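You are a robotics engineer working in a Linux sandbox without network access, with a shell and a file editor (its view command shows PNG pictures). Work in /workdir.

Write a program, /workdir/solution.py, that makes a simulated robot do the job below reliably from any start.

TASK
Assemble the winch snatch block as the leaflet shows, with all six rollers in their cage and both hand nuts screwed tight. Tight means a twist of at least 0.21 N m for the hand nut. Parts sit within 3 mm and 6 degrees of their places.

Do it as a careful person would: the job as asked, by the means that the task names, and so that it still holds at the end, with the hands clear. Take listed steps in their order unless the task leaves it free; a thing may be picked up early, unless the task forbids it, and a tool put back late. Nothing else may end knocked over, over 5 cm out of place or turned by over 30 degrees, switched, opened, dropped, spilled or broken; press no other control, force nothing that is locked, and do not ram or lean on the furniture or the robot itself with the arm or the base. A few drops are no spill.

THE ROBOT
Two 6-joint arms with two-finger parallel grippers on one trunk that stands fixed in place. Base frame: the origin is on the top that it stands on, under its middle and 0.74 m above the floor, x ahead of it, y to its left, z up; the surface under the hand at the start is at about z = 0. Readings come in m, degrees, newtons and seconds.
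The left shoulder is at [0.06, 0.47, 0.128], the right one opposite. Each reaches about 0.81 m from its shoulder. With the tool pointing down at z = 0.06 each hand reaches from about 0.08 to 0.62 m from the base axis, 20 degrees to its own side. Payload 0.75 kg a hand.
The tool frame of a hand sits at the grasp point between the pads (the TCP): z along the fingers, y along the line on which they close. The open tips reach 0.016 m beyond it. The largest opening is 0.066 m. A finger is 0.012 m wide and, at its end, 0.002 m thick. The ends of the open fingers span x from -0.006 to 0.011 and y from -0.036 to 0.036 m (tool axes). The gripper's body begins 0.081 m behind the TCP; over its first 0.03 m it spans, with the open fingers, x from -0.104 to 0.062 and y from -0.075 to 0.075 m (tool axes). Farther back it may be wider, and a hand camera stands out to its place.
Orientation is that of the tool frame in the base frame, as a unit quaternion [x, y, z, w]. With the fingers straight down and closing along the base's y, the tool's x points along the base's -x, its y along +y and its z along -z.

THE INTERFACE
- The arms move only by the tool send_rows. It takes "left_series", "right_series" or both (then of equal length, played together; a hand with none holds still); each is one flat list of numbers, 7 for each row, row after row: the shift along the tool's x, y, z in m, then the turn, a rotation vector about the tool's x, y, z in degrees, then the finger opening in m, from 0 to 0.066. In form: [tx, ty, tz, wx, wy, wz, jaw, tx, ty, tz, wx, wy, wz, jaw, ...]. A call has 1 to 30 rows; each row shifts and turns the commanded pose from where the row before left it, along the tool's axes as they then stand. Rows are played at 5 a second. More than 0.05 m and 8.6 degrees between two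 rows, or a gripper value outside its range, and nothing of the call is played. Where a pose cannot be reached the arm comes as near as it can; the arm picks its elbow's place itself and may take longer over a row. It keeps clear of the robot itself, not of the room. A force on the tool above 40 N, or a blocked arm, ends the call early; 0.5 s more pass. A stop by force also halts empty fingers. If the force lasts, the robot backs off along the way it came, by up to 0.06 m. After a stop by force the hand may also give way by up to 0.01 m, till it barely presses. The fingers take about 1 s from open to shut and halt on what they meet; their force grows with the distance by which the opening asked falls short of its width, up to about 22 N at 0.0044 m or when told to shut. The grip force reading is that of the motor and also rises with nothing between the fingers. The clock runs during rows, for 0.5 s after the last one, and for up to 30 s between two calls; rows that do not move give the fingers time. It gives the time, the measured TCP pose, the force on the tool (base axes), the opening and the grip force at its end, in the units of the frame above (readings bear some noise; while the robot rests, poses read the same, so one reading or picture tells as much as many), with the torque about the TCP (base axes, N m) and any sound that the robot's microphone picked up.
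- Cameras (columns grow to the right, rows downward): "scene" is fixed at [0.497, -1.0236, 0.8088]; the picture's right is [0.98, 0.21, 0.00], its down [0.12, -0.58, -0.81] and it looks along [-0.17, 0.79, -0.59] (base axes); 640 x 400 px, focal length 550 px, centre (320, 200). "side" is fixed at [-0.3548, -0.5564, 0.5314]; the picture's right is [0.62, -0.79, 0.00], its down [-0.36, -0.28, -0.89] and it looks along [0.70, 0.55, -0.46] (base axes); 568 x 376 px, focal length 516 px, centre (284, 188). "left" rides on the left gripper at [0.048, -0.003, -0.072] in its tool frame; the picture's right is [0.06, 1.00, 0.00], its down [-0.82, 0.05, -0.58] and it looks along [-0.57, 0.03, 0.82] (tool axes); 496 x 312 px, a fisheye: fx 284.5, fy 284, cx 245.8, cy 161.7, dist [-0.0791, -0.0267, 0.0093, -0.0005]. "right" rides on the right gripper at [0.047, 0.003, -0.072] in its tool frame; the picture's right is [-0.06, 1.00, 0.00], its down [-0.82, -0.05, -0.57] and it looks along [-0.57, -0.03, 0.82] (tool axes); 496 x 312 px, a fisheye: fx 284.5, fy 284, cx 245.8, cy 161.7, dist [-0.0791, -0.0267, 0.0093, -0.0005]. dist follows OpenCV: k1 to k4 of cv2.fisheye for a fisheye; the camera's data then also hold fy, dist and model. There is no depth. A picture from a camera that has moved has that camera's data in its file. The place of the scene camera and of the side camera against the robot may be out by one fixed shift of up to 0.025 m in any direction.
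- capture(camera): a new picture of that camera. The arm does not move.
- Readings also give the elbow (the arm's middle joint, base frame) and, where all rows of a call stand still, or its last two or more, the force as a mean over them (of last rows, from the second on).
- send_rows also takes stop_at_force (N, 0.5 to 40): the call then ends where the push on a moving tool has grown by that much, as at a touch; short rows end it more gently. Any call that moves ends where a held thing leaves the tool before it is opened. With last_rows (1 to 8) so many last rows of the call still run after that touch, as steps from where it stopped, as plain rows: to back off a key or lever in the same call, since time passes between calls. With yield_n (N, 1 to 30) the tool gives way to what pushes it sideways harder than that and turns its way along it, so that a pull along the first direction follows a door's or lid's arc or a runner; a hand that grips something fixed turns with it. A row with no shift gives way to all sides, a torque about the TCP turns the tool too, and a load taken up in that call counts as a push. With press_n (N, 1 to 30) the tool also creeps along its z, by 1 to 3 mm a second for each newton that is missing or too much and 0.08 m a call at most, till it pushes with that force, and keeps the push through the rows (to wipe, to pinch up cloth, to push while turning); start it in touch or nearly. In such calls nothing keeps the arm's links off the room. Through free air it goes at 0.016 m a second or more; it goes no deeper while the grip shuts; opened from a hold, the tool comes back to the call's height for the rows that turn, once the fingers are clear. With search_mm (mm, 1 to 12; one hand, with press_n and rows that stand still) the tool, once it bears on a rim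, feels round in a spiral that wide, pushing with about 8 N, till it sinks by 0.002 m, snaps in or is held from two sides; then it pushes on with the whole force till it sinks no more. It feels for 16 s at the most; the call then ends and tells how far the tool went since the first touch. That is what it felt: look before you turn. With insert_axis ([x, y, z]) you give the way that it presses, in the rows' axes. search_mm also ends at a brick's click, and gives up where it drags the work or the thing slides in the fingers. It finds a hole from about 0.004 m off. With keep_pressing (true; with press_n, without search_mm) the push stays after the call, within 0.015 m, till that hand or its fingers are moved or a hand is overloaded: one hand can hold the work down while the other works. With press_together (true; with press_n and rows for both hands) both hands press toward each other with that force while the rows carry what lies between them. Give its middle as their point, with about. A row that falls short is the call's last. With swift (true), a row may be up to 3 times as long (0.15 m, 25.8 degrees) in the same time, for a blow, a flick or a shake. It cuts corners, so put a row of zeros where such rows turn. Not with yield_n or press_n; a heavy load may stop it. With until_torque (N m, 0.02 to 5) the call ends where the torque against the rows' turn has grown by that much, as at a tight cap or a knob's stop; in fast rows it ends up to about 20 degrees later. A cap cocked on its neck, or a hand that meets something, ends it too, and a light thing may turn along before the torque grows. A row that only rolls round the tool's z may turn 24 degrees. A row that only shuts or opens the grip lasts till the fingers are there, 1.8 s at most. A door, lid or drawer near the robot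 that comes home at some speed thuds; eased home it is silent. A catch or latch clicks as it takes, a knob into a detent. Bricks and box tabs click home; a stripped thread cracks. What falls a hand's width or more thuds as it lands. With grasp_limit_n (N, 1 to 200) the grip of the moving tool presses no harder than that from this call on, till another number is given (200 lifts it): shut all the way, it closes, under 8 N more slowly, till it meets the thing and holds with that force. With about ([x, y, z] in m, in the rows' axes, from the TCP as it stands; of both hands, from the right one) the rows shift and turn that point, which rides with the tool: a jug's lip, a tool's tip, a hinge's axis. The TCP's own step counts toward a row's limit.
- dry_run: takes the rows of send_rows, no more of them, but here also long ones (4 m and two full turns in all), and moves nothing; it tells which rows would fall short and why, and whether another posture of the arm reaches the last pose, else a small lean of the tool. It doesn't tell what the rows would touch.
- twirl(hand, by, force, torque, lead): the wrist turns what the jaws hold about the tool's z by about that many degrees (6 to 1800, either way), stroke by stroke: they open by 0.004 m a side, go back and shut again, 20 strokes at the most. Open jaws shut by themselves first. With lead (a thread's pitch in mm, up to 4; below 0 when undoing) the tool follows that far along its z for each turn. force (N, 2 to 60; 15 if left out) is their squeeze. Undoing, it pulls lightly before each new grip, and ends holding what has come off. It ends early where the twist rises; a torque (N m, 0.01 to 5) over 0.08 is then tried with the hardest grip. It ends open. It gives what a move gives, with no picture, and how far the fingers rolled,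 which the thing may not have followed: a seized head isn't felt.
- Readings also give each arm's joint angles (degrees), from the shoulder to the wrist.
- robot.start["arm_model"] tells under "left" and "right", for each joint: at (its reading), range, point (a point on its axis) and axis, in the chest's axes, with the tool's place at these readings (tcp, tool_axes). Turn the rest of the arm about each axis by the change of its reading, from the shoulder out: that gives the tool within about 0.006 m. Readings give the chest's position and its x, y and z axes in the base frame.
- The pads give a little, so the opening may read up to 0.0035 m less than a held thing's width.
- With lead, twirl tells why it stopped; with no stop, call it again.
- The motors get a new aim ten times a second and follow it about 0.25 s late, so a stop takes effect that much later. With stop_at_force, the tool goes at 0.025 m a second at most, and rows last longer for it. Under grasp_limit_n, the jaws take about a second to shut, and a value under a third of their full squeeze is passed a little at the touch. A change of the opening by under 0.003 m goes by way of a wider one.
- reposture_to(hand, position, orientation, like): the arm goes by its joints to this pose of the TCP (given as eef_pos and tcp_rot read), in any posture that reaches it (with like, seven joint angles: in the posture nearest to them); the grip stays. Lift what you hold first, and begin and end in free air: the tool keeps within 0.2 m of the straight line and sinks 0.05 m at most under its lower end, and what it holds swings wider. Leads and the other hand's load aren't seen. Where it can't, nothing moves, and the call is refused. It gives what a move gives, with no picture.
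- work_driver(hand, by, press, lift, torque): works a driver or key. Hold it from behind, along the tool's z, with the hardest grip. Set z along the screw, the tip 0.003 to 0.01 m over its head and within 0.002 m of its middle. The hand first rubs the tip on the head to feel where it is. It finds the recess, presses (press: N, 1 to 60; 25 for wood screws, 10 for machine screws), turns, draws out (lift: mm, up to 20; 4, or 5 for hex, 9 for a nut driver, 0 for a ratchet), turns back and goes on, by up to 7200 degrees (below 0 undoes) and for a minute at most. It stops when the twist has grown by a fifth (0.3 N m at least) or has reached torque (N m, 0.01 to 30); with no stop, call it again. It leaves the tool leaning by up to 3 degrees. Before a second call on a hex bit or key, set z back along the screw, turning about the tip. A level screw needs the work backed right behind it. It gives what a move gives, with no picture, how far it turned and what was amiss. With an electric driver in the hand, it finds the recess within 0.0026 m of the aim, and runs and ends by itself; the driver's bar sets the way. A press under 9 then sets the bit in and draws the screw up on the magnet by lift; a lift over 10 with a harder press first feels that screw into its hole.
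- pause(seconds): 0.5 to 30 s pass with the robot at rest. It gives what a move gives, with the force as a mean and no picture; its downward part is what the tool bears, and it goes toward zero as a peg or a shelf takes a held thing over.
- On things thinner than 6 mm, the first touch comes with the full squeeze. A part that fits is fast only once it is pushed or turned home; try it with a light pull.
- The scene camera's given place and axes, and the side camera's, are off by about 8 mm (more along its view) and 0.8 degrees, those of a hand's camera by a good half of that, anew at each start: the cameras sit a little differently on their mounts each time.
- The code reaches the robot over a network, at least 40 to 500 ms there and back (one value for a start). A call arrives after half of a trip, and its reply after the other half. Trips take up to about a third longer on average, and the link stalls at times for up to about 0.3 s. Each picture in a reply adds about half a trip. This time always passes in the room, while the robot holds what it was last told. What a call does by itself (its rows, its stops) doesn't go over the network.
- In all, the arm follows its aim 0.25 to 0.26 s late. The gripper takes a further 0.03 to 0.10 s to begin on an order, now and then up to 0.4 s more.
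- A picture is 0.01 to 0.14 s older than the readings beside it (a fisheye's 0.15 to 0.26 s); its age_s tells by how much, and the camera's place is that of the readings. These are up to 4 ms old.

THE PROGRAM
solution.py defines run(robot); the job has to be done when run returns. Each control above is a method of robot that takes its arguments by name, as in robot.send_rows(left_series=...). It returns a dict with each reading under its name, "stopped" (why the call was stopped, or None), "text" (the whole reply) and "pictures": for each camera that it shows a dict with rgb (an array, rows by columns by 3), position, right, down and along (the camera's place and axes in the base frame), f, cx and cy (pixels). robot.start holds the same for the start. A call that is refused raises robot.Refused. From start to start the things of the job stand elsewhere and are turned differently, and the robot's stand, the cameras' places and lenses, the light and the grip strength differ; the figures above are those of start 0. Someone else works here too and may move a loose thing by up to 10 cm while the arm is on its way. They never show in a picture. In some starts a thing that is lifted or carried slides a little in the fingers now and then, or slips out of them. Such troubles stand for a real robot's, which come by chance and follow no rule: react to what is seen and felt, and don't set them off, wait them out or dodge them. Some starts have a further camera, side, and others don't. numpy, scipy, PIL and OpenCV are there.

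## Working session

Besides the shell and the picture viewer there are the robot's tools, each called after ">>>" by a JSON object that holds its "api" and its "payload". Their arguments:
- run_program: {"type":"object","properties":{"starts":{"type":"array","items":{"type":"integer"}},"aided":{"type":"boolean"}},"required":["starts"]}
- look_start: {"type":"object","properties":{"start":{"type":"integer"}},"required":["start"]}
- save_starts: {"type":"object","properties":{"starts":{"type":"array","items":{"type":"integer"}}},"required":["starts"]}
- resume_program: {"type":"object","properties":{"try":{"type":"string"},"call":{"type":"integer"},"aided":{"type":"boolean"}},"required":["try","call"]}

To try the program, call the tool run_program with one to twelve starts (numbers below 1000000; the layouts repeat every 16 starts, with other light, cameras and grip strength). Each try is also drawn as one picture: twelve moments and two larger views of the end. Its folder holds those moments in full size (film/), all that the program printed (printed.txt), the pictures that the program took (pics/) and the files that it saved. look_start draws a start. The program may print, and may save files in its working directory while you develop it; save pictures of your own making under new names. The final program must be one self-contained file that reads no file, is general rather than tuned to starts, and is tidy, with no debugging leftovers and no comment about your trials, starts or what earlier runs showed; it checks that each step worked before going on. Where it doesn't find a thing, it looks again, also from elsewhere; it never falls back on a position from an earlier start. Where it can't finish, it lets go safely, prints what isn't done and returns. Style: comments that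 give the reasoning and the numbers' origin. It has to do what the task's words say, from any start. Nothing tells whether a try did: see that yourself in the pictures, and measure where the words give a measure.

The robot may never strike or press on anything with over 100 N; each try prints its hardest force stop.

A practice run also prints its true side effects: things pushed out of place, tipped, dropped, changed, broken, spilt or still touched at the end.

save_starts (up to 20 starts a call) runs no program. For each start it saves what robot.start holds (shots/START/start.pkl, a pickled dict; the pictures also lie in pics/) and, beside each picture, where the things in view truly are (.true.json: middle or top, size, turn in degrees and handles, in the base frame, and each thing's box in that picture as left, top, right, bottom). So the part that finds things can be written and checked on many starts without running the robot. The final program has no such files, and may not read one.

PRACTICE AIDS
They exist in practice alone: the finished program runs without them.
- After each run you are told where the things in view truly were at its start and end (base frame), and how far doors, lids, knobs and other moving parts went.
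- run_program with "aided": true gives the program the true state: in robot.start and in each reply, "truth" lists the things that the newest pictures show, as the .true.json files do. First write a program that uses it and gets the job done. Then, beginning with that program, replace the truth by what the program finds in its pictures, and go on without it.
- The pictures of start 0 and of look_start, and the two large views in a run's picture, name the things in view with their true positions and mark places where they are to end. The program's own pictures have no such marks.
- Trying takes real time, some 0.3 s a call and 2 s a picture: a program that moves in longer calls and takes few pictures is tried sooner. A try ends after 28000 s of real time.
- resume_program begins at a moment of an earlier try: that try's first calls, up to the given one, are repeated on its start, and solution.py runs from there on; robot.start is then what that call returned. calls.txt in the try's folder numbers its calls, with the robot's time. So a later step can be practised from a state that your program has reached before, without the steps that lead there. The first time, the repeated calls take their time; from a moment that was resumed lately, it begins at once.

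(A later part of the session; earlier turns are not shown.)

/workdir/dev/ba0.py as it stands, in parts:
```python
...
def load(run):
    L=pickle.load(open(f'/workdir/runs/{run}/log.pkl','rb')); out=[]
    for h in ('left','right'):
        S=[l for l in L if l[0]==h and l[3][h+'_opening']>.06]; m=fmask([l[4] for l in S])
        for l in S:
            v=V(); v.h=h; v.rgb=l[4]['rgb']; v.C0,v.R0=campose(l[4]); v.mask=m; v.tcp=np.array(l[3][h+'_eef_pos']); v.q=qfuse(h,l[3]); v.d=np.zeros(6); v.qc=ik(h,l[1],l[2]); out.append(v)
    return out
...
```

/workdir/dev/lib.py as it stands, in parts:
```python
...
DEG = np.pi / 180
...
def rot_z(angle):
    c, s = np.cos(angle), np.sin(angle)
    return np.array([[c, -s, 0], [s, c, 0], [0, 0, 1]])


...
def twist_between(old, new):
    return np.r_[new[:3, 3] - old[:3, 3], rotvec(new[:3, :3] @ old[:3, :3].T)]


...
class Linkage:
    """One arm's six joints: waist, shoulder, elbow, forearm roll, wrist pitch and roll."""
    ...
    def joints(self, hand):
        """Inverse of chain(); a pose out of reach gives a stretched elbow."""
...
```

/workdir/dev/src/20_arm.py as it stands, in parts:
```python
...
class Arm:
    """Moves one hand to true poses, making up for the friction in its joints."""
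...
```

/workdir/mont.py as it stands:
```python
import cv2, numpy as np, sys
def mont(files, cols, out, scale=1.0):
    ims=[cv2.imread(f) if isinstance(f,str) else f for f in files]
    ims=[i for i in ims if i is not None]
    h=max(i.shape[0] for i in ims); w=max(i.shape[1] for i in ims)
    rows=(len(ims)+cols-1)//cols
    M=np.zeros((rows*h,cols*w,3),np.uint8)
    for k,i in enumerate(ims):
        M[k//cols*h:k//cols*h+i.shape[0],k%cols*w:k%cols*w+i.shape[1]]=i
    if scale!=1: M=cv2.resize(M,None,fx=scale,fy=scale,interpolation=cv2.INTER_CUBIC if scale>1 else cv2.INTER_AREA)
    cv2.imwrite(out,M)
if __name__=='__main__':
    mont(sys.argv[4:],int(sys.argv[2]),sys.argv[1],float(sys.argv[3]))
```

>>> {"api": "run_program", "payload": {"starts": [1,10,23]}}

```text
start 1: the program ran to its end; ended at 257 s after 217 calls; force stops 0; side effects: none; picture: runs/007_start1/film.png
truly, at the start (base frame, m): lower cheek middle [0.242, 0.11, 0.031], turned 14.0 degrees; thrust washer middle [0.333, -0.133, 0.014], turned -90.0 degrees; thrust washer middle [0.333, -0.211, 0.014], turned -90.0 degrees; inner race middle [0.625, -0.188, 0.011], turned 90.0 degrees; rope sheave middle [0.3, 0.401, 0.015], turned -91.0 degrees; roller cage middle [0.445, 0.144, 0.01], turned -150.0 degrees; steel roller middle [0.493, -0.127, 0.014], turned -105.0 degrees; steel roller middle [0.404, -0.247, 0.014], turned 69.0 degrees; steel roller middle [0.179, -0.279, 0.01], turned 33.0 degrees; steel roller middle [0.456, -0.004, 0.01], turned -126.0 degrees; steel roller middle [0.303, -0.057, 0.01], turned -43.0 degrees; steel roller middle [0.187, -0.369, 0.01], turned 76.0 degrees; spacer bush middle [0.628, -0.258, 0.015], turned 166.0 degrees;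 anchor eye middle [0.469, -0.206, 0.012], turned -90.0 degrees; upper cheek middle [0.434, 0.357, 0.024], turned -91.0 degrees; hand nut middle [0.442, 0.048, 0.009], turned 16.0 degrees
truly, at the end (base frame, m): lower cheek middle [0.242, 0.11, 0.031], turned 14.0 degrees; thrust washer middle [0.333, -0.133, 0.014], turned -90.0 degrees; thrust washer middle [0.333, -0.211, 0.014], turned -90.0 degrees; inner race middle [0.625, -0.188, 0.011], turned 90.0 degrees; rope sheave middle [0.3, 0.401, 0.015], turned -91.0 degrees; roller cage middle [0.445, 0.144, 0.01], turned -150.0 degrees; steel roller middle [0.493, -0.127, 0.014], turned -105.0 degrees; steel roller middle [0.404, -0.247, 0.014], turned 69.0 degrees; steel roller middle [0.179, -0.279, 0.01], turned 33.0 degrees; steel roller middle [0.456, -0.004, 0.01], turned -126.0 degrees; steel roller middle [0.303, -0.057, 0.01], turned -43.0 degrees; steel roller middle [0.187, -0.369, 0.01], turned 76.0 degrees; spacer bush middle [0.628, -0.258, 0.015], turned 166.0 degrees; anchor eye middle [0.469, -0.206, 0.012], turned -90.0 degrees; upper cheek middle [0.434, 0.357, 0.024], turned -91.0 degrees; hand nut middle [0.442, 0.048, 0.009], turned 16.0 degrees

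start 10: the program ran to its end; ended at 263 s after 217 calls; force stops 0; side effects: none; picture: runs/007_start10/film.png
truly, at the start (base frame, m): lower cheek middle [0.243, 0.083, 0.031], turned -107.0 degrees; thrust washer middle [0.333, -0.133, 0.014], turned -90.0 degrees; thrust washer middle [0.333, -0.211, 0.014], turned -90.0 degrees; inner race middle [0.122, -0.322, 0.011], turned 113.0 degrees; rope sheave middle [0.301, 0.407, 0.015], turned -92.0 degrees; roller cage middle [0.396, 0.126, 0.01], turned -49.0 degrees; steel roller middle [0.282, -0.078, 0.01], turned -117.0 degrees; steel roller middle [0.424, -0.058, 0.01], turned 135.0 degrees; steel roller middle [0.228, -0.099, 0.01], turned -23.0 degrees; steel roller middle [0.325, -0.346, 0.01], turned 153.0 degrees; steel roller middle [0.318, -0.39, 0.01], turned 78.0 degrees; steel roller middle [0.209, -0.163, 0.01], turned -174.0 degrees; spacer bush middle [0.453, -0.01, 0.015], turned 33.0 degrees; anchor eye middle [0.469, -0.206, 0.012], turned -90.0 degrees; upper cheek middle [0.433, 0.358, 0.024], turned -92.0 degrees; hand nut middle [0.162, -0.225, 0.009], turned -22.0 degrees
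truly, at the end (base frame, m): lower cheek middle [0.243, 0.083, 0.031], turned -107.0 degrees; thrust washer middle [0.333, -0.133, 0.014], turned -90.0 degrees; thrust washer middle [0.333, -0.211, 0.014], turned -90.0 degrees; inner race middle [0.122, -0.322, 0.011], turned 113.0 degrees; rope sheave middle [0.301, 0.407, 0.015], turned -92.0 degrees; roller cage middle [0.396, 0.126, 0.01], turned -49.0 degrees; steel roller middle [0.282, -0.078, 0.01], turned -117.0 degrees; steel roller middle [0.424, -0.058, 0.01], turned 135.0 degrees; steel roller middle [0.228, -0.099, 0.01], turned -23.0 degrees; steel roller middle [0.325, -0.346, 0.01], turned 153.0 degrees; steel roller middle [0.318, -0.39, 0.01], turned 78.0 degrees; steel roller middle [0.209, -0.163, 0.01], turned -174.0 degrees; spacer bush middle [0.453, -0.01, 0.015], turned 33.0 degrees; anchor eye middle [0.469, -0.206, 0.012], turned -90.0 degrees; upper cheek middle [0.433, 0.358, 0.024], turned -92.0 degrees; hand nut middle [0.162, -0.225, 0.009], turned -22.0 degrees

start 23: the program ran to its end; ended at 262 s after 217 calls; force stops 0; side effects: none; picture: runs/007_start23/film.png
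truly, at the start (base frame, m): lower cheek middle [0.192, 0.103, 0.031], turned 172.0 degrees; thrust washer middle [0.333, -0.133, 0.014], turned -90.0 degrees; thrust washer middle [0.333, -0.211, 0.014], turned -90.0 degrees; inner race middle [0.434, -0.002, 0.011], turned -168.0 degrees; rope sheave middle [0.305, 0.41, 0.015], turned -90.0 degrees; roller cage middle [0.203, 0.25, 0.01], turned 95.0 degrees; steel roller middle [0.297, -0.377, 0.01], turned -129.0 degrees; steel roller middle [0.48, 0.017, 0.01], turned -29.0 degrees; steel roller middle [0.201, -0.413, 0.01], turned -71.0 degrees; steel roller middle [0.24, -0.381, 0.01], turned -34.0 degrees; steel roller middle [0.26, -0.054, 0.01], turned 176.0 degrees; steel roller middle [0.495, -0.118, 0.014], turned 5.0 degrees; spacer bush middle [0.341, -0.071, 0.015], turned -171.0 degrees; anchor eye middle [0.451, -0.23, 0.012], turned 151.0 degrees; upper cheek middle [0.439, 0.366, 0.024], turned -90.0 degrees; hand nut middle [0.478, -0.358, 0.009], turned 104.0 degrees
truly, at the end (base frame, m): lower cheek middle [0.192, 0.103, 0.031], turned 172.0 degrees; thrust washer middle [0.333, -0.133, 0.014], turned -90.0 degrees; thrust washer middle [0.333, -0.211, 0.014], turned -90.0 degrees; inner race middle [0.434, -0.002, 0.011], turned -168.0 degrees; rope sheave middle [0.305, 0.41, 0.015], turned -90.0 degrees; roller cage middle [0.203, 0.25, 0.01], turned 95.0 degrees; steel roller middle [0.297, -0.377, 0.01], turned -129.0 degrees; steel roller middle [0.48, 0.017, 0.01], turned -29.0 degrees; steel roller middle [0.201, -0.413, 0.01], turned -71.0 degrees; steel roller middle [0.24, -0.381, 0.01], turned -34.0 degrees; steel roller middle [0.26, -0.054, 0.01], turned 176.0 degrees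; steel roller middle [0.495, -0.118, 0.014], turned 5.0 degrees; spacer bush middle [0.341, -0.071, 0.015], turned -171.0 degrees; anchor eye middle [0.451, -0.23, 0.012], turned 151.0 degrees; upper cheek middle [0.439, 0.366, 0.024], turned -90.0 degrees; hand nut middle [0.478, -0.358, 0.009], turned 104.0 degrees
```

```bash
cd /workdir; cat > dev/an_ctl.py <<'E'
import sys,pickle,glob; sys.path.insert(0,'dev')
from lib import *
np.set_printoptions(precision=2,suppress=True,linewidth=200)
for d in sorted(glob.glob('runs/%s_*'%sys.argv[1])):
    _,log=pickle.load(open(d+'/ctl.pkl','rb')); print(d)
    for mode in sorted({l[0] for l in log}):
        E=np.array([[np.r_[rot_z(az).T@(rd[:3,3]-g[:3,3]),rot_z(az).T@twist_between(g,rd)[3:]/DEG] for g,aim,rd in rec] for m,az,r,rec in log if m==mode])
        R=np.sqrt((E**2).mean(0)); print(mode,'rad',R[:,0],'tan',R[:,1],'z',R[[0,1,2,4,-1],2],'rot',R[-1,3:])
E
python3 dev/an_ctl.py 007
```

```text
runs/007_start1
0 rad [2.23 0.85 0.43 0.49 0.49 0.46 0.36 0.25 0.2 ] tan [1.63 0.76 0.4  0.52 0.54 0.42 0.47 0.48 0.51] z [5.33 2.76 3.13 3.19 3.52] rot [0.29 0.48 0.05]
1 rad [2.91 0.91 1.   1.03 0.93 0.84 1.57 0.58 0.44] tan [1.94 0.68 0.62 0.64 0.66 0.58 0.5  0.61 0.58] z [8.24 3.59 2.09 2.4  1.51] rot [0.22 0.83 0.11]
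2 rad [2.65 0.64 0.81 0.4  0.84 0.88 0.66 0.67 0.56] tan [1.36 0.75 0.78 0.71 0.76 0.78 0.46 0.4  0.34] z [6.88 6.35 2.26 1.92 1.6 ] rot [0.11 0.71 0.11]
3 rad [2.17 1.99 0.45 0.61 0.57 0.41 0.75 0.69 0.43] tan [1.72 1.05 0.81 0.25 0.57 0.54 0.56 0.63 0.41] z [8.99 7.61 2.2  0.75 0.92] rot [0.21 0.81 0.1 ]
runs/007_start10
0 rad [1.32 0.61 0.3  0.42 0.42 0.47 0.37 0.38 0.39] tan [1.86 0.81 0.49 0.37 0.42 0.49 0.5  0.5  0.44] z [3.99 4.26 4.39 4.31 4.5 ] rot [0.65 0.39 0.16]
1 rad [1.32 1.05 0.85 1.25 0.9  1.31 1.27 0.39 0.61] tan [2.01 0.51 0.6  0.77 0.89 0.57 0.4  0.42 0.5 ] z [5.27 4.23 1.72 2.72 0.51] rot [0.73 0.48 0.12]
2 rad [1.63 0.45 1.19 0.79 0.88 0.78 1.03 0.77 0.36] tan [3.79 0.44 0.26 0.63 0.74 0.49 0.53 0.46 0.42] z [2.31 4.95 3.3  3.13 1.8 ] rot [0.74 0.6  0.12]
3 rad [0.84 0.86 1.06 0.63 0.8  0.61 0.61 0.48 0.72] tan [0.81 1.22 0.66 0.39 0.4  0.41 0.34 0.37 0.45] z [7.27 6.55 3.64 1.77 2.82] rot [0.63 0.76 0.09]
runs/007_start23
0 rad [1.06 0.41 0.21 0.44 0.56 0.62 0.54 0.57 0.37] tan [1.61 0.66 0.29 0.28 0.28 0.18 0.18 0.22 0.24] z [4.29 1.97 2.77 3.5  4.89] rot [0.75 0.47 0.16]
1 rad [1.   0.54 0.44 0.47 0.56 0.61 0.56 0.96 0.57] tan [1.66 0.58 0.41 0.23 0.42 0.41 0.47 0.31 0.19] z [7.55 3.01 5.17 1.79 2.3 ] rot [0.76 0.95 0.19]
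2 rad [0.93 0.84 0.24 0.96 0.27 0.35 0.44 0.38 0.33] tan [2.36 0.55 0.27 0.35 0.43 0.49 0.45 0.41 0.36] z [7.13 3.94 1.87 1.77 0.95] rot [0.71 0.83 0.12]
3 rad [0.33 0.53 0.72 0.37 0.7  1.06 0.42 0.42 0.3 ] tan [2.1  1.62 0.31 0.2  0.24 0.14 0.34 0.22 0.46] z [5.32 4.94 2.28 2.17 0.91] rot [0.81 0.5  0.18]
```

```bash
cd /workdir; cat > /tmp/a.py <<'E'
import sys,pickle,glob; sys.path.insert(0,'dev')
from lib import *
np.set_printoptions(precision=2,suppress=True,linewidth=200)
am,log=pickle.load(open('runs/007_start1/ctl.pkl','rb'))
L=Linkage({'arm_model':am,'chest position':[0,0,.128]},'left')
for m,az,r,rec in [log[0],log[1],log[4],log[5]]:
    print(m,r)
    for g,aim,rd in rec:
        print(rot_z(az).T@(aim[:3,3]-g[:3,3]),rot_z(az).T@(rd[:3,3]-g[:3,3]),(L.joints(aim)-L.joints(rd))/DEG, (L.joints(rd)-L.joints(rec[0][2]))/DEG)
E
python3 /tmp/a.py
```

```text
0 381.4296402715074
[0. 0. 0.] [ 1.37 -1.84  4.97] [ 0.07  0.33  0.56  0.39 -0.45 -0.09] [0. 0. 0. 0. 0. 0.]
[-1.37  1.84 -4.97] [-0.31  0.53  0.27] [-0.01  0.42  0.5   0.4  -0.48 -0.17] [ 0.35 -0.03  0.98 -0.   -0.95  0.36]
[-1.06  1.31 -5.24] [-0.37  0.61 -0.03] [-0.1   0.48  0.41  0.4  -0.45 -0.27] [ 0.37 -0.02  1.03 -0.01 -1.01  0.37]
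[-0.69  0.7  -5.24] [-0.51  0.63 -0.23] [-0.2   0.56  0.26  0.4  -0.39 -0.36] [ 0.37 -0.04  1.09 -0.01 -1.05  0.38]
[-0.18  0.08 -5.24] [-0.43  0.69 -0.23] [-0.3   0.63  0.16  0.4  -0.36 -0.46] [ 0.38 -0.02  1.07 -0.01 -1.05  0.39]
[ 0.24 -0.61 -5.24] [-0.43  0.69 -0.33] [-0.4   0.7   0.04  0.4  -0.31 -0.56] [ 0.38 -0.02  1.09 -0.01 -1.07  0.39]
[ 0.67 -1.3  -5.24] [-0.41 -0.14 -0.43] [-0.32  0.75 -0.05  0.28 -0.3  -0.44] [ 0.19  0.01  1.07  0.11 -1.05  0.16]
[ 1.08 -1.15 -5.24] [-0.35 -0.62 -0.92] [-0.3   0.73 -0.11  0.42 -0.29 -0.47] [ 0.2   0.11  1.04 -0.03 -1.03  0.21]
[ 1.43 -0.54 -5.24] [-0.18 -0.63 -0.93] [-0.19  0.83 -0.26  0.39 -0.14 -0.36] [ 0.18  0.06  1.1  -0.   -1.16  0.19]
1 493.9636599982428
[-0.  0.  0.] [ 1.31 -0.15 10.35] [ 0.    0.66  0.9   0.02 -0.61  0.36] [0. 0. 0. 0. 0. 0.]
[ -1.31   0.15 -10.35] [-0.21 -0.21 -3.15] [ 0.02  0.62  0.36  0.05 -0.15  0.36] [ 0.   -0.    2.97 -0.03 -2.85  0.01]
[-1.1   0.35 -7.2 ] [-0.63 -0.24 -1.85] [ 0.04  0.72 -0.15  0.05  0.27  0.39] [-0.   -0.08  3.23 -0.03 -3.04  0.  ]
[-0.47  0.59 -5.36] [-0.69 -0.32  0.05] [ 0.08  0.87 -0.41  0.05  0.36  0.43] [-0.01 -0.09  3.27 -0.03 -3.07 -0.01]
[ 0.22  0.91 -5.41] [-0.48 -0.63  1.56] [ 0.19  0.91 -0.17 -0.04 -0.05  0.48] [-0.08  0.08  3.08  0.06 -2.91 -0.02]
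[ 0.71  1.54 -6.98] [ 1.16 -0.44  1.25] [ 0.2   0.8   0.25  0.05 -0.22  0.48] [-0.02  0.39  3.01 -0.03 -3.29  0.05]
[-0.46  1.98 -8.23] [ 1.99 -0.58 -0.25] [ 0.28  0.46  0.77  0.02 -0.29  0.47] [-0.05  0.57  3.39 -0.   -3.96  0.11]
[-2.44  2.56 -7.98] [-0.45  0.37 -3.83] [ 0.26  0.17  0.52 -0.01 -0.11  0.45] [ 0.04  0.48  4.61  0.04 -4.73  0.2 ]
[-1.99  2.19 -4.15] [-0.63  0.49 -2.13] [0.19 0.15 0.15 0.01 0.18 0.38] [ 0.07  0.54  4.57  0.01 -4.64  0.23]
0 474.8843285951468
[-0. -0. -0.] [ 0.2   0.3  -5.05] [-0.1  -0.86  0.4   0.15 -0.35 -0.33] [0. 0. 0. 0. 0. 0.]
[-0.2 -0.3 -0. ] [ 0.09  0.49 -5.85] [-0.16 -0.9   0.32  0.15 -0.23 -0.27] [ 0.02  0.01  0.15 -0.   -0.15 -0.09]
[-0.29 -0.79 -0.  ] [-0.14 -0.43 -5.85] [-0.11 -0.87  0.27  0.15 -0.21 -0.22] [-0.09 -0.04  0.22 -0.   -0.18 -0.2 ]
[-0.15 -0.35 -0.  ] [-0.19 -0.52 -5.75] [-0.05 -0.83  0.22  0.15 -0.2  -0.16] [-0.1  -0.06  0.23 -0.   -0.17 -0.21]
[ 0.05  0.17 -0.  ] [-0.19 -0.53 -5.65] [ 0.02 -0.79  0.16  0.15 -0.19  0.01] [-0.1  -0.06  0.22 -0.   -0.15 -0.32]
[ 0.24  0.69 -0.  ] [-0.04 -0.11 -5.56] [ 0.06 -0.71  0.06  0.07 -0.08  0.08] [-0.08 -0.1   0.25  0.08 -0.24 -0.32]
[ 0.28  0.8  -0.  ] [ 0.13  0.72 -5.56] [-0.02 -0.74  0.11  0.07 -0.1  -0.01] [ 0.02 -0.06  0.19  0.08 -0.22 -0.22]
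[ 0.14  0.08 -0.  ] [ 0.13  0.72 -5.46] [-0.11 -0.76  0.17  0.07 -0.14 -0.1 ] [ 0.02 -0.06  0.18  0.08 -0.2  -0.22]
[ 0.01 -0.64 -0.  ] [ 0.16  0.58 -5.36] [-0.18 -0.79  0.24  0.07 -0.17 -0.17] [ 0.   -0.06  0.16  0.08 -0.18 -0.24]
1 472.40931968407915
[-0. -0. -0.] [ 1.18 -0.57 -7.73] [ 0.12 -1.37  0.69 -0.11 -0.46  0.5 ] [0. 0. 0. 0. 0. 0.]
[-1.18  0.57  7.73] [-0.63 -0.73 -6.4 ] [ 0.21 -1.73  0.02 -0.13  0.15  0.54] [-0.03 -0.04  0.2   0.02  0.25  0.03]
[-0.55  1.3  14.13] [-1.43 -0.4  -1.38] [ 0.26 -1.63 -0.41 -0.12  0.23  0.33] [ 0.02 -0.09 -0.29  0.    1.04  0.33]
[ 0.88  1.71 15.52] [ 0.19 -0.12  2.99] [ 0.31 -1.31 -0.33 -0.2   0.19  0.44] [ 0.02 -0.09 -0.75  0.08  1.16  0.26]
[ 0.69  1.83 12.52] [1.75 0.99 5.36] [ 0.18 -1.23  0.59 -0.18 -0.4   0.31] [ 0.16 -0.1  -0.83  0.06  0.82  0.41]
[-1.05  0.84  7.16] [ 0.67  0.92 -1.74] [ 0.07 -1.45  0.59 -0.18 -0.19  0.21] [ 0.15 -0.07  0.88  0.07 -0.91  0.39]
[-1.72 -0.08  8.89] [-0.04  0.29 -0.24] [ 0.03 -1.45  0.54 -0.18 -0.14  0.17] [ 0.07 -0.2   1.19  0.06 -1.09  0.32]
[-1.68 -0.38  9.13] [-0.59  0.15 -0.14] [ 0.01 -1.33  0.34 -0.18 -0.04  0.15] [ 0.06 -0.25  1.64  0.06 -1.49  0.3 ]
[-1.09 -0.53  9.26] [-0.33 -0.    1.96] [ 0.01 -1.21  0.51 -0.18 -0.35  0.15] [ 0.04 -0.2   1.54  0.06 -1.44  0.28]
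```

```bash
cd /workdir
cat dev/ba0.py; cat dev/fing0.py
```

```text
from vis0 import *
import scipy.sparse as sp, scipy.sparse.linalg as spl
DIM=dict(lR=61,lr=22,ld=117,lz=8,ri=29,ro=38,rz=12,sd=95,st=4,uR=61,ur=26,uz=20,uh=8,kx=44,kr=7.5,wo=28,wi=8,so=55,si=30,sz=21,ao=15.5,ai=9,co=28,ci=16.5,cz=2,pw=12,pi=16.5,po=28,bo=12,bi=9,no=15,ni=5,rr=5.3)
def model(n,D):
    if n=='lower cheek': E=np.vstack(pear(D['lR'],D['lr'],D['ld'],D['lz'])+[arc(D['ri'],D['rz']),arc(D['ro'],D['rz']),arc(D['st'],63,n=12),arc(D['st'],63,(D['sd'],0),n=12)]); E[:,0]-=39
    elif n=='upper cheek': E=np.vstack(pear(D['uR'],D['ur'],D['sd'],D['uz']-12)+[arc(D['uh'],D['uz']-12,n=20),arc(D['uh'],D['uz']-12,(D['sd'],0),n=20),arc(D['kr'],24,(D['kx'],0),n=16)]); E[:,0]-=30
    elif n=='thrust washer': E=np.vstack([arc(D['wo'],4),arc(D['wi'],4,n=20)])
    elif n=='rope sheave': E=np.vstack([arc(D['so'],D['sz'],n=70),arc(D['si'],D['sz'])])
    elif n=='inner race': E=np.vstack([arc(D['ao'],22,n=24),arc(D['ai'],22,n=16)])
    elif n=='spacer bush': E=np.vstack([arc(D['bo'],30,n=20)])
    elif n=='hand nut': E=np.vstack([arc(D['no'],18,n=24),arc(D['ni'],18,n=12)])
    elif n=='steel roller': E=arc(D['rr'],19,n=14)
    elif n=='roller cage': E=np.vstack([arc(D['co'],D['cz'],n=30),arc(D['ci'],D['cz'],n=18)])
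    else: E=np.zeros((0,6))
    return E
def world(T,D,X):
    out=[];ids=[]
    for i,(t,x) in enumerate(zip(T,X)):
        E=model(t['name'],D); R=rz(np.radians(t['yaw'])+x[3]/100)
        out.append(np.c_[(E[:,:3]@R.T+x[:3])/1000+[t['centre'][0],t['centre'][1],t['foot_top_z'][0]],E[:,3:]@R.T]); ids+=[i]*len(E)
    return np.vstack(out),np.array(ids)
def grads(rgb,s=1.0):
    f=rgb.astype(np.float32)@np.array([[.58,.58,.58],[1.2,-1.2,0],[.6,.6,-1.2]],np.float32).T
    f=cv2.GaussianBlur(f,(0,0),s); return cv2.Sobel(f,-1,1,0)/8,cv2.Sobel(f,-1,0,1)/8
def samp(I,uv): 
    uv=uv.astype(np.float32); return cv2.remap(I,uv[...,0],uv[...,1],cv2.INTER_LINEAR)
def fmask(pics):
    m=np.percentile(np.stack([p['rgb'].max(2) for p in pics]),70,axis=0).astype(np.float32)
    thr=(np.median(m[20:90,150:350])+np.median(m[250:300,90:110]))/2
    ok=(m>thr).astype(np.uint8); n,l=cv2.connectedComponents(ok); ok=(l==l[50,248]).astype(np.uint8)
    return cv2.erode(ok,np.ones((9,9),np.uint8),borderValue=0).astype(np.float32)
def moved(C,R,piv,d):
    Q=Rot.from_rotvec(d[3:]).as_matrix(); return piv+Q@(C-piv)+d[:3],Q@R
def normals(C,R,E):
    uv=proj(C,R,E[:,:3]); t=proj(C,R,E[:,:3]+1e-4*E[:,3:])-uv; t/=np.linalg.norm(t,axis=1)[:,None]+1e-12; return uv,t[:,::-1]*[1,-1]
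class V: pass
def load(run):
    L=pickle.load(open(f'/workdir/runs/{run}/log.pkl','rb')); out=[]
    for h in ('left','right'):
        S=[l for l in L if l[0]==h and l[3][h+'_opening']>.06]; m=fmask([l[4] for l in S])
        for l in S:
            v=V(); v.h=h; v.rgb=l[4]['rgb']; v.C0,v.R0=campose(l[4]); v.mask=m; v.tcp=np.array(l[3][h+'_eef_pos']); v.q=qfuse(h,l[3]); v.d=np.zeros(6); v.qc=ik(h,l[1],l[2]); out.append(v)
    return out
def coarse(v,E):
    for s,st,n in ((3.5,1.5,5),(2,.7,2),(1.3,.35,2)):
        gx,gy=grads(v.rgb,s); best=[]
        g=np.radians(st)*np.stack(np.meshgrid(*[np.arange(-n,n+1)]*2,np.arange(-2,3)),-1).reshape(-1,3)
        uv,nn=normals(*moved(v.C0,v.R0,v.tcp,v.d),E); k=(abs(uv-[248,156])<[270,180]).all(1)
        if k.sum()<10: return
        U=np.stack([proj(*moved(v.C0,v.R0,v.tcp,v.d+np.r_[0,0,0,a]),E[k,:3]) for a in g])
        a,b=samp(gx,U),samp(gy,U); nn=nn[k]
        m=np.linalg.norm(a*nn[:,:1]+b*nn[:,1:],axis=-1)-np.linalg.norm(a*nn[:,1:]-b*nn[:,:1],axis=-1)
        sc=((np.tanh(m*s/12)-.2)*samp(v.mask,U)).sum(1); v.d=v.d+np.r_[0,0,0,g[sc.argmax()]]
def measure(v,E,L,G=None):
    gx,gy=G or grads(v.rgb); uv,n=normals(*moved(v.C0,v.R0,v.tcp,v.d),E)
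    k=np.nonzero(samp(v.mask,uv[None])[0]>.99)[0]
    if len(k)==0: return k,np.zeros((0,2)),np.zeros((0,2)),np.zeros(0)
    uv,n=uv[k],n[k]; s=np.arange(-L-.5,L+.6,.5); U=uv[:,None]+s[:,None]*n[:,None]
    a,b=samp(gx,U),samp(gy,U); g=np.linalg.norm(a*n[:,None,:1]+b*n[:,None,1:],axis=-1); o=np.linalg.norm(a*n[:,None,1:]-b*n[:,None,:1],axis=-1)
    pk=(g[:,1:-1]>=g[:,2:])&(g[:,1:-1]>g[:,:-2])&(g>2*o)[:,1:-1]; sc=pk*g[:,1:-1]*np.exp(-.5*(s[1:-1]/(L*.7))**2); j=sc.argmax(1)+1; i=np.arange(len(k))
    off=s[j]+.25*(g[i,j+1]-g[i,j-1])/(2*g[i,j]-g[i,j-1]-g[i,j+1]+1e-9); w=np.tanh(g[i,j]/8)**2*(sc.max(1)>0)
    ok=w>.1; return k[ok],(uv+off[:,None]*n)[ok],n[ok],w[ok]
def res(v,d,P,m): return ((proj(*moved(v.C0,v.R0,v.tcp,d),P)-m[1])*m[2]).sum(1)
def refine(v,E,Ls,prior,sig):
    G=grads(v.rgb)
    for L in Ls:
        m=measure(v,E,L,G); P=E[m[0],:3]
        for it in range(3):
            r=res(v,v.d,P,m); J=np.stack([(res(v,v.d+1e-5*e,P,m)-r)/1e-5 for e in np.eye(6)],1); w=m[3]/(1+(r/(L/5))**2)/(L/2)**2
            H=J.T@(J*w[:,None]); v.d=v.d-np.linalg.solve(H+np.diag(sig**-2),J.T@(w*r)+(v.d-prior)/sig**2)
    v.H=H; v.n=(abs(r)<.7).sum(); v.vis=(samp(v.mask,proj(*moved(v.C0,v.R0,v.tcp,v.d),E[:,:3])[None])[0]>.99).sum()
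def draw(v,E,z=1):
    im=cv2.resize(v.rgb[:,:,::-1],None,fx=z,fy=z,interpolation=cv2.INTER_CUBIC)
    for a,b in ((proj(*moved(v.C0,v.R0,v.tcp,v.d),E[:,:3])+.5)*z-.5).round().astype(int):
        if 0<=a<496*z and 0<=b<312*z: im[b,a]=(0,255,0)
    return im
if __name__=='__main__':
    runs=['003_start0','003_start3','004_start2','004_start14']; S={}
    sig=np.r_[[.004]*3,[.05]*3]; D=dict(DIM)
    for r in runs:
        T=truth(int(r.split('start')[1])); X=np.zeros((len(T),4)); Vs=load(r); E,_=world(T,D,X)
        for v in Vs: coarse(v,E); refine(v,E,(10,7,5,4),np.zeros(6),sig)
        S[r]=[T,X,Vs]
    keys=list(D); fixed=dict(lR=61,uR=61,wo=28)
    for L in (6,5,4,4,3,3,2.5,2,2,2):
        N=len(keys)+sum(x[1].size+6*len(x[2]) for x in S.values()); H=np.zeros((N,N)); g=np.zeros(N); o=len(keys); rs=[]
        for i,k in enumerate(keys): s=.1 if k in fixed else 5; H[i,i]+=1/s**2; g[i]+=(D[k]-DIM[k])/s**2
        for T,X,Vs in S.values():
            E,ids=world(T,D,X); dE=[(world(T,{**D,k:D[k]+.01},X)[0]-E)[:,:3]/.01 for k in keys]
            dX=[(world(T,D,X+.01*e)[0]-E)[:,:3]/.01 for e in np.eye(4)]
            dE=np.stack(dE+[d*(ids==i)[:,None] for i in range(len(T)) for d in dX],-1)
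            sx=np.tile([.35,.35,.2,.6],len(T)); ix=np.r_[np.arange(len(keys)),o+np.arange(X.size)]; a=o+np.arange(X.size); H[a,a]+=sx**-2; g[a]+=X.ravel()/sx**2; o+=X.size
            for v in Vs:
                m=measure(v,E,L); P=E[m[0],:3]; r=res(v,v.d,P,m); J=np.stack([(res(v,v.d+1e-5*e,P,m)-r)/1e-5 for e in np.eye(6)],1)
                Jf=np.c_[np.einsum('ni,nik->nk',-J[:,:3],dE[m[0]]),J]; w=m[3]/(1+(r/(L/5))**2)
                v.H=J.T@(J*w[:,None]); v.n=(abs(r)<.7).sum()
                a=np.r_[ix,o+np.arange(6)]; H[np.ix_(a,a)]+=Jf.T@(Jf*w[:,None]); g[a]+=Jf.T@(w*r); a=a[-6:]; H[a,a]+=(3*sig)**-2; g[a]+=v.d/(3*sig)**2; o+=6; rs.append(r)
        dx=-np.linalg.solve(H,g); o=len(keys)
        for i,k in enumerate(keys): D[k]+=dx[i]
        for x in S.values():
            x[1]+=dx[o:o+x[1].size].reshape(-1,4); o+=x[1].size
            for v in x[2]: v.d=v.d+dx[o:o+6]; o+=6
        print(L,np.median(abs(np.concatenate(rs))),flush=True)
    print({k:round(float(v),2) for k,v in D.items()})
    pickle.dump((D,{r:(x[0],x[1],[v.__dict__ for v in x[2]]) for r,x in S.items()}),open('/workdir/dev/ba0.pkl','wb'))
    ims=[]
    for T,X,Vs in S.values():
        E,_=world(T,D,X); ims+=[draw(v,E) for v in Vs[1::18][:4]]
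        print(' '.join(f'{v.n}/{v.vis}' for v in Vs))
    mont(ims[:12],4,'/workdir/v/a.png')
from ba0 import *
from scipy.optimize import least_squares
np.set_printoptions(precision=2,suppress=True,linewidth=220)
MT={}
for h in ('left','right'):
    ts=[];Rs=[]
    for s in range(16):
        d=pickle.load(open(f'/workdir/shots/{s}/start.pkl','rb')); C,R=campose(d['pictures'][h])
        q=np.radians(d['arm_model'][h]['at'])[[0,1,3,4,5,6]]*([-1,1,1,-1,1,-1] if h=='left' else 1); p,T=fk(h,q)
        ts.append(T.T@(C-p)); Rs.append(T.T@R)
    M=Rot.from_matrix(Rs); MT[h]=(np.mean(ts,0),M.mean().as_matrix()); print(h,np.mean(ts,0)*1000,np.std(ts,0)*1000,np.degrees((M*M.mean().inv()).as_rotvec().std(0)))
views=[];groups=[]
def add(h,rgb,w,g): views.append(dict(h=h,rgb=rgb,w=w*1000,g=g,G=grads(rgb)))
for run,h,pr in (('003_start0','left',[-.6,-1.48,-6.3,.53,-.32,-.05]),('003_start0','right',[-.55,2.6,-2.9,-.15,-.03,-.13]),('003_start3','left',[3.5,-.9,2.8,.25,-.53,.14]),('003_start3','right',[-2.35,-6.5,1.05,-.24,.13,.07])):
    L=[l for l in pickle.load(open(f'/workdir/runs/{run}/log.pkl','rb')) if l[0]==h]
    for l in L[::9]: add(h,l[4]['rgb'],l[3][h+'_opening'],len(groups))
    groups.append((np.array(pr),np.array([.3,.3,.5,.05,.05,.05])))
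free=(np.zeros(6),np.array([3,3,3,.3,.3,.3]))
for s in range(16):
    d=pickle.load(open(f'/workdir/shots/{s}/start.pkl','rb'))
    for h in ('left','right'):
        if s in (0,3): continue
        add(h,d['pictures'][h]['rgb'],.066,len(groups))
        if s in (2,10,14):
            for l in pickle.load(open(f'/workdir/runs/004_start{s}/log.pkl','rb')):
                if l[0]==h and l[5]['name']=='fingers':
                    if s==2: print(l[3][h+'_opening'],l[3][h+'_grip_force'],end='; ')
                    if l[3][h+'_opening']>.005: add(h,l[4]['rgb'],l[3][h+'_opening'],len(groups))
        groups.append(free)
def fmodel(f,w):
    xa,za,xb,zb,t,xf,tf,t0,xg,tg,xc=f; out=[]
    for s in (-1,1):
        P=lambda x,tt,z:np.array([x,s*(w/2+tt),z])
        out+=[seg(P(xa,t,za),P(xb,t,zb),12)[2:-2],seg(P(xb,t,zb),P(xf,tf,-35),30)[1:],seg(P(xa,t0,za),P(xg,tg,-20),30)[2:]]
    E=np.vstack(out); E[:,:3]/=1000; return E
def cam(v,c): t,R=MT[v['h']]; return t+c[:3]/1000,Rot.from_rotvec(np.radians(c[3:])).as_matrix()@R
# seed from hand-picked corners
pts={66:[(338,40),(346,92),(731,24),(728,77)],30:[(445,31),(449,83),(630,23),(627,76)],12:[(501,29),(504,83),(576,24),(575,78)]}
lin={66:[(265,443),(35,193),(835,443),(992,135)],30:[(399,443),(125,196),(700,443),(940,155)],12:[(472,443),(208,194),(645,443),(875,160)]}
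f0=np.array([6,16,-6,16,0,-25,3,2,22,15,0.])
def r0(x):
    f=x[:11]; C,R=cam(dict(h='right'),x[11:]); r=[]
    for w in pts:
        P=np.array([[f[0],-w/2-f[4],f[1]],[f[2],-w/2-f[4],f[3]],[f[0],w/2+f[4],f[1]],[f[2],w/2+f[4],f[3]]])/1000
        r+=list((proj(C,R,P)-(np.array(pts[w])/2+[-.25,89.75])).ravel())
        uv,n=normals(C,R,fmodel(f,w)[[36,64,101,129]]); r+=list(((np.array(lin[w])/2+[0,90]-uv)*n).sum(1))
    return np.r_[r,(f-f0)/[2,1,2,1,1,10,5,.3,10,10,1],x[11:]/free[1]]
x=least_squares(r0,np.r_[f0,np.zeros(6)]).x; f=x[:11]; print(x)
cs=np.array([g[0] for g in groups])
for gi in range(len(groups)):
    for s,st,n in ((3,1.2,7),(1.5,.4,3)):
        grid=cs[gi]+np.c_[st*np.stack(np.meshgrid(*[np.arange(-n,n+1)]*3),-1).reshape(-1,3),np.zeros(((2*n+1)**3,3))]; sc=0
        for v in [v for v in views if v['g']==gi][:2]:
            E=fmodel(f,v['w']); C,R=cam(v,cs[gi]); _,nn=normals(C,R,E); gx,gy=grads(v['rgb'],s)
            U=proj((MT[v['h']][0]+grid[:,:3]/1000)[:,None],R,E[:,:3]); a,b=samp(gx,U),samp(gy,U)
            sc=sc+np.tanh((np.linalg.norm(a*nn[:,:1]+b*nn[:,1:],axis=-1)-np.linalg.norm(a*nn[:,1:]-b*nn[:,:1],axis=-1))*s/20).sum(1)
        cs[gi]=grid[sc.argmax()]
for L in (5,4,3,2,2):
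    ms=[]
    for v in views:
        o=V(); o.C0,o.R0=cam(v,cs[v['g']]); o.tcp=o.C0; o.d=np.zeros(6); o.mask=np.pad(np.ones((304,488),np.float32),4); ms.append(measure(o,fmodel(f,v['w']),L,v['G']))
    for it in range(2):
        N=11+cs.size; sg=np.r_[[5,3,5,3,2,20,10,2,20,20,1],np.concatenate([g[1] for g in groups])]; H=np.diag(sg**-2.); g=(np.r_[f,cs.ravel()]-np.r_[f0,np.concatenate([g[0] for g in groups])])/sg**2; rs=[]
        for v,m in zip(views,ms):
            def rr(y): return ((proj(*cam(v,y[11:]),fmodel(y[:11],v['w'])[m[0],:3])-m[1])*m[2]).sum(1)
            y=np.r_[f,cs[v['g']]]; r=rr(y); J=np.stack([(rr(y+1e-3*e)-r)/1e-3 for e in np.eye(17)],1); w=m[3]/(1+(r/(L/5))**2); a=np.r_[np.arange(11),11+6*v['g']+np.arange(6)]
            H[np.ix_(a,a)]+=J.T@(J*w[:,None]); g[a]+=J.T@(w*r); rs.append(r)
        dx=-np.linalg.solve(H,g); f=f+dx[:11]; cs=cs+dx[11:].reshape(-1,6)
    print(L,np.median(abs(np.concatenate(rs))),f)
print(np.sqrt(np.diag(np.linalg.inv(H)))[:11]); print(cs[:4]); print(cs.mean(0),cs.std(0),abs(cs).max(0))
c=cs[4+3]; C,R=cam(dict(h='right'),c)
# knuckle points seen in the jaw 12 and jaw 0 pictures of start 2
def tri(obs):
    return least_squares(lambda p:np.concatenate([proj(C,R,np.array([p[0],s*(w/2+p[1]),p[2]])/1000)-[u/2,v/2+90] for s,w,u,v in obs]),[25,15,-30])
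for o in ([(-1,30,125,196),(1,30,940,155),(-1,12,208,194),(1,12,875,160)],[(-1,30,55,189),(-1,12,122,189),(1,12,965,155),(-1,1,208,188),(1,1,932,155)],[(-1,12,48,330),(-1,1,119,330),(-1,30,-12,330)],[(-1,66,305,133),(1,66,776,112),(-1,30,426,128),(1,30,667,116)]): r=tri(o); print(r.x,r.cost)
```

```bash
cd /workdir; cat > /tmp/a.py <<'E'
import sys,pickle; sys.path.insert(0,'dev'); sys.path.insert(0,'.')
from mont import mont
st,log=pickle.load(open('runs/006_start1/survey.pkl','rb'))
mont([p['rgb'][...,::-1] for s,r,p in log],6,'v/a.png',0.55)
E
python3 /tmp/a.py
```

```text
(no output)
```

View /workdir/v/a.png

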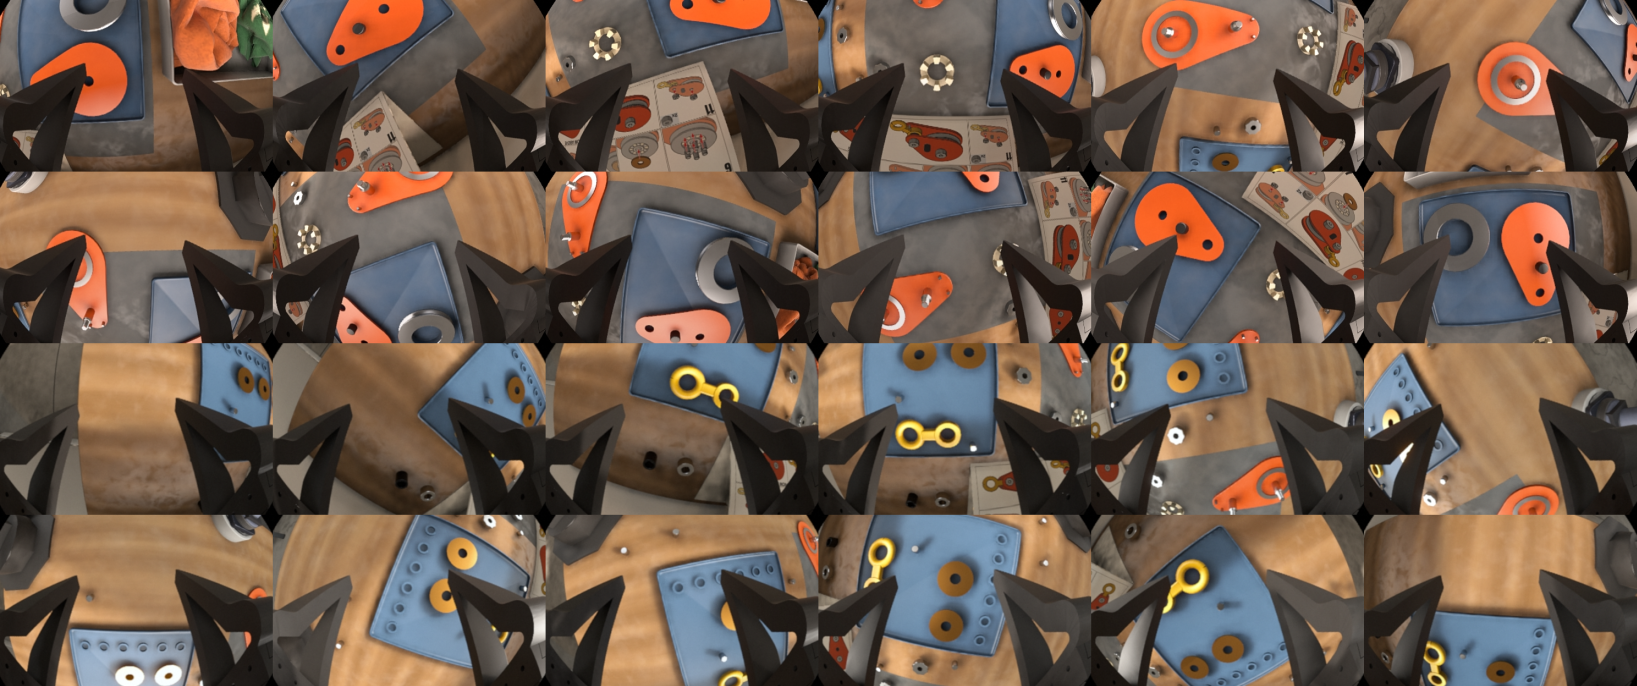

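```bash
cd /workdir; cat > /tmp/a.py <<'E'
import sys,pickle; sys.path.insert(0,'dev'); sys.path.insert(0,'.')
from mont import mont
L=pickle.load(open('runs/004_start14/log.pkl','rb'))
print([(i,l[5]['name']) for i,l in enumerate(L) if i==0 or l[5]['name']!=L[i-1][5]['name']])
ims=[]
for n in ('anchor eye','roller cage','lower cheek'):
    ims+=[l[4]['rgb'][:,60:440,::-1] for l in L if l[5]['name']==n][:3]
mont(ims,3,'v/a.png',1.25)
E
python3 /tmp/a.py
```

```text
[(0, 'fingers'), (5, 'lower cheek'), (11, 'rope sheave'), (17, 'roller cage'), (21, 'upper cheek'), (27, 'fingers'), (32, 'thrust washer'), (36, 'inner race'), (40, 'steel roller'), (52, 'spacer bush'), (56, 'anchor eye'), (62, 'hand nut')]
```

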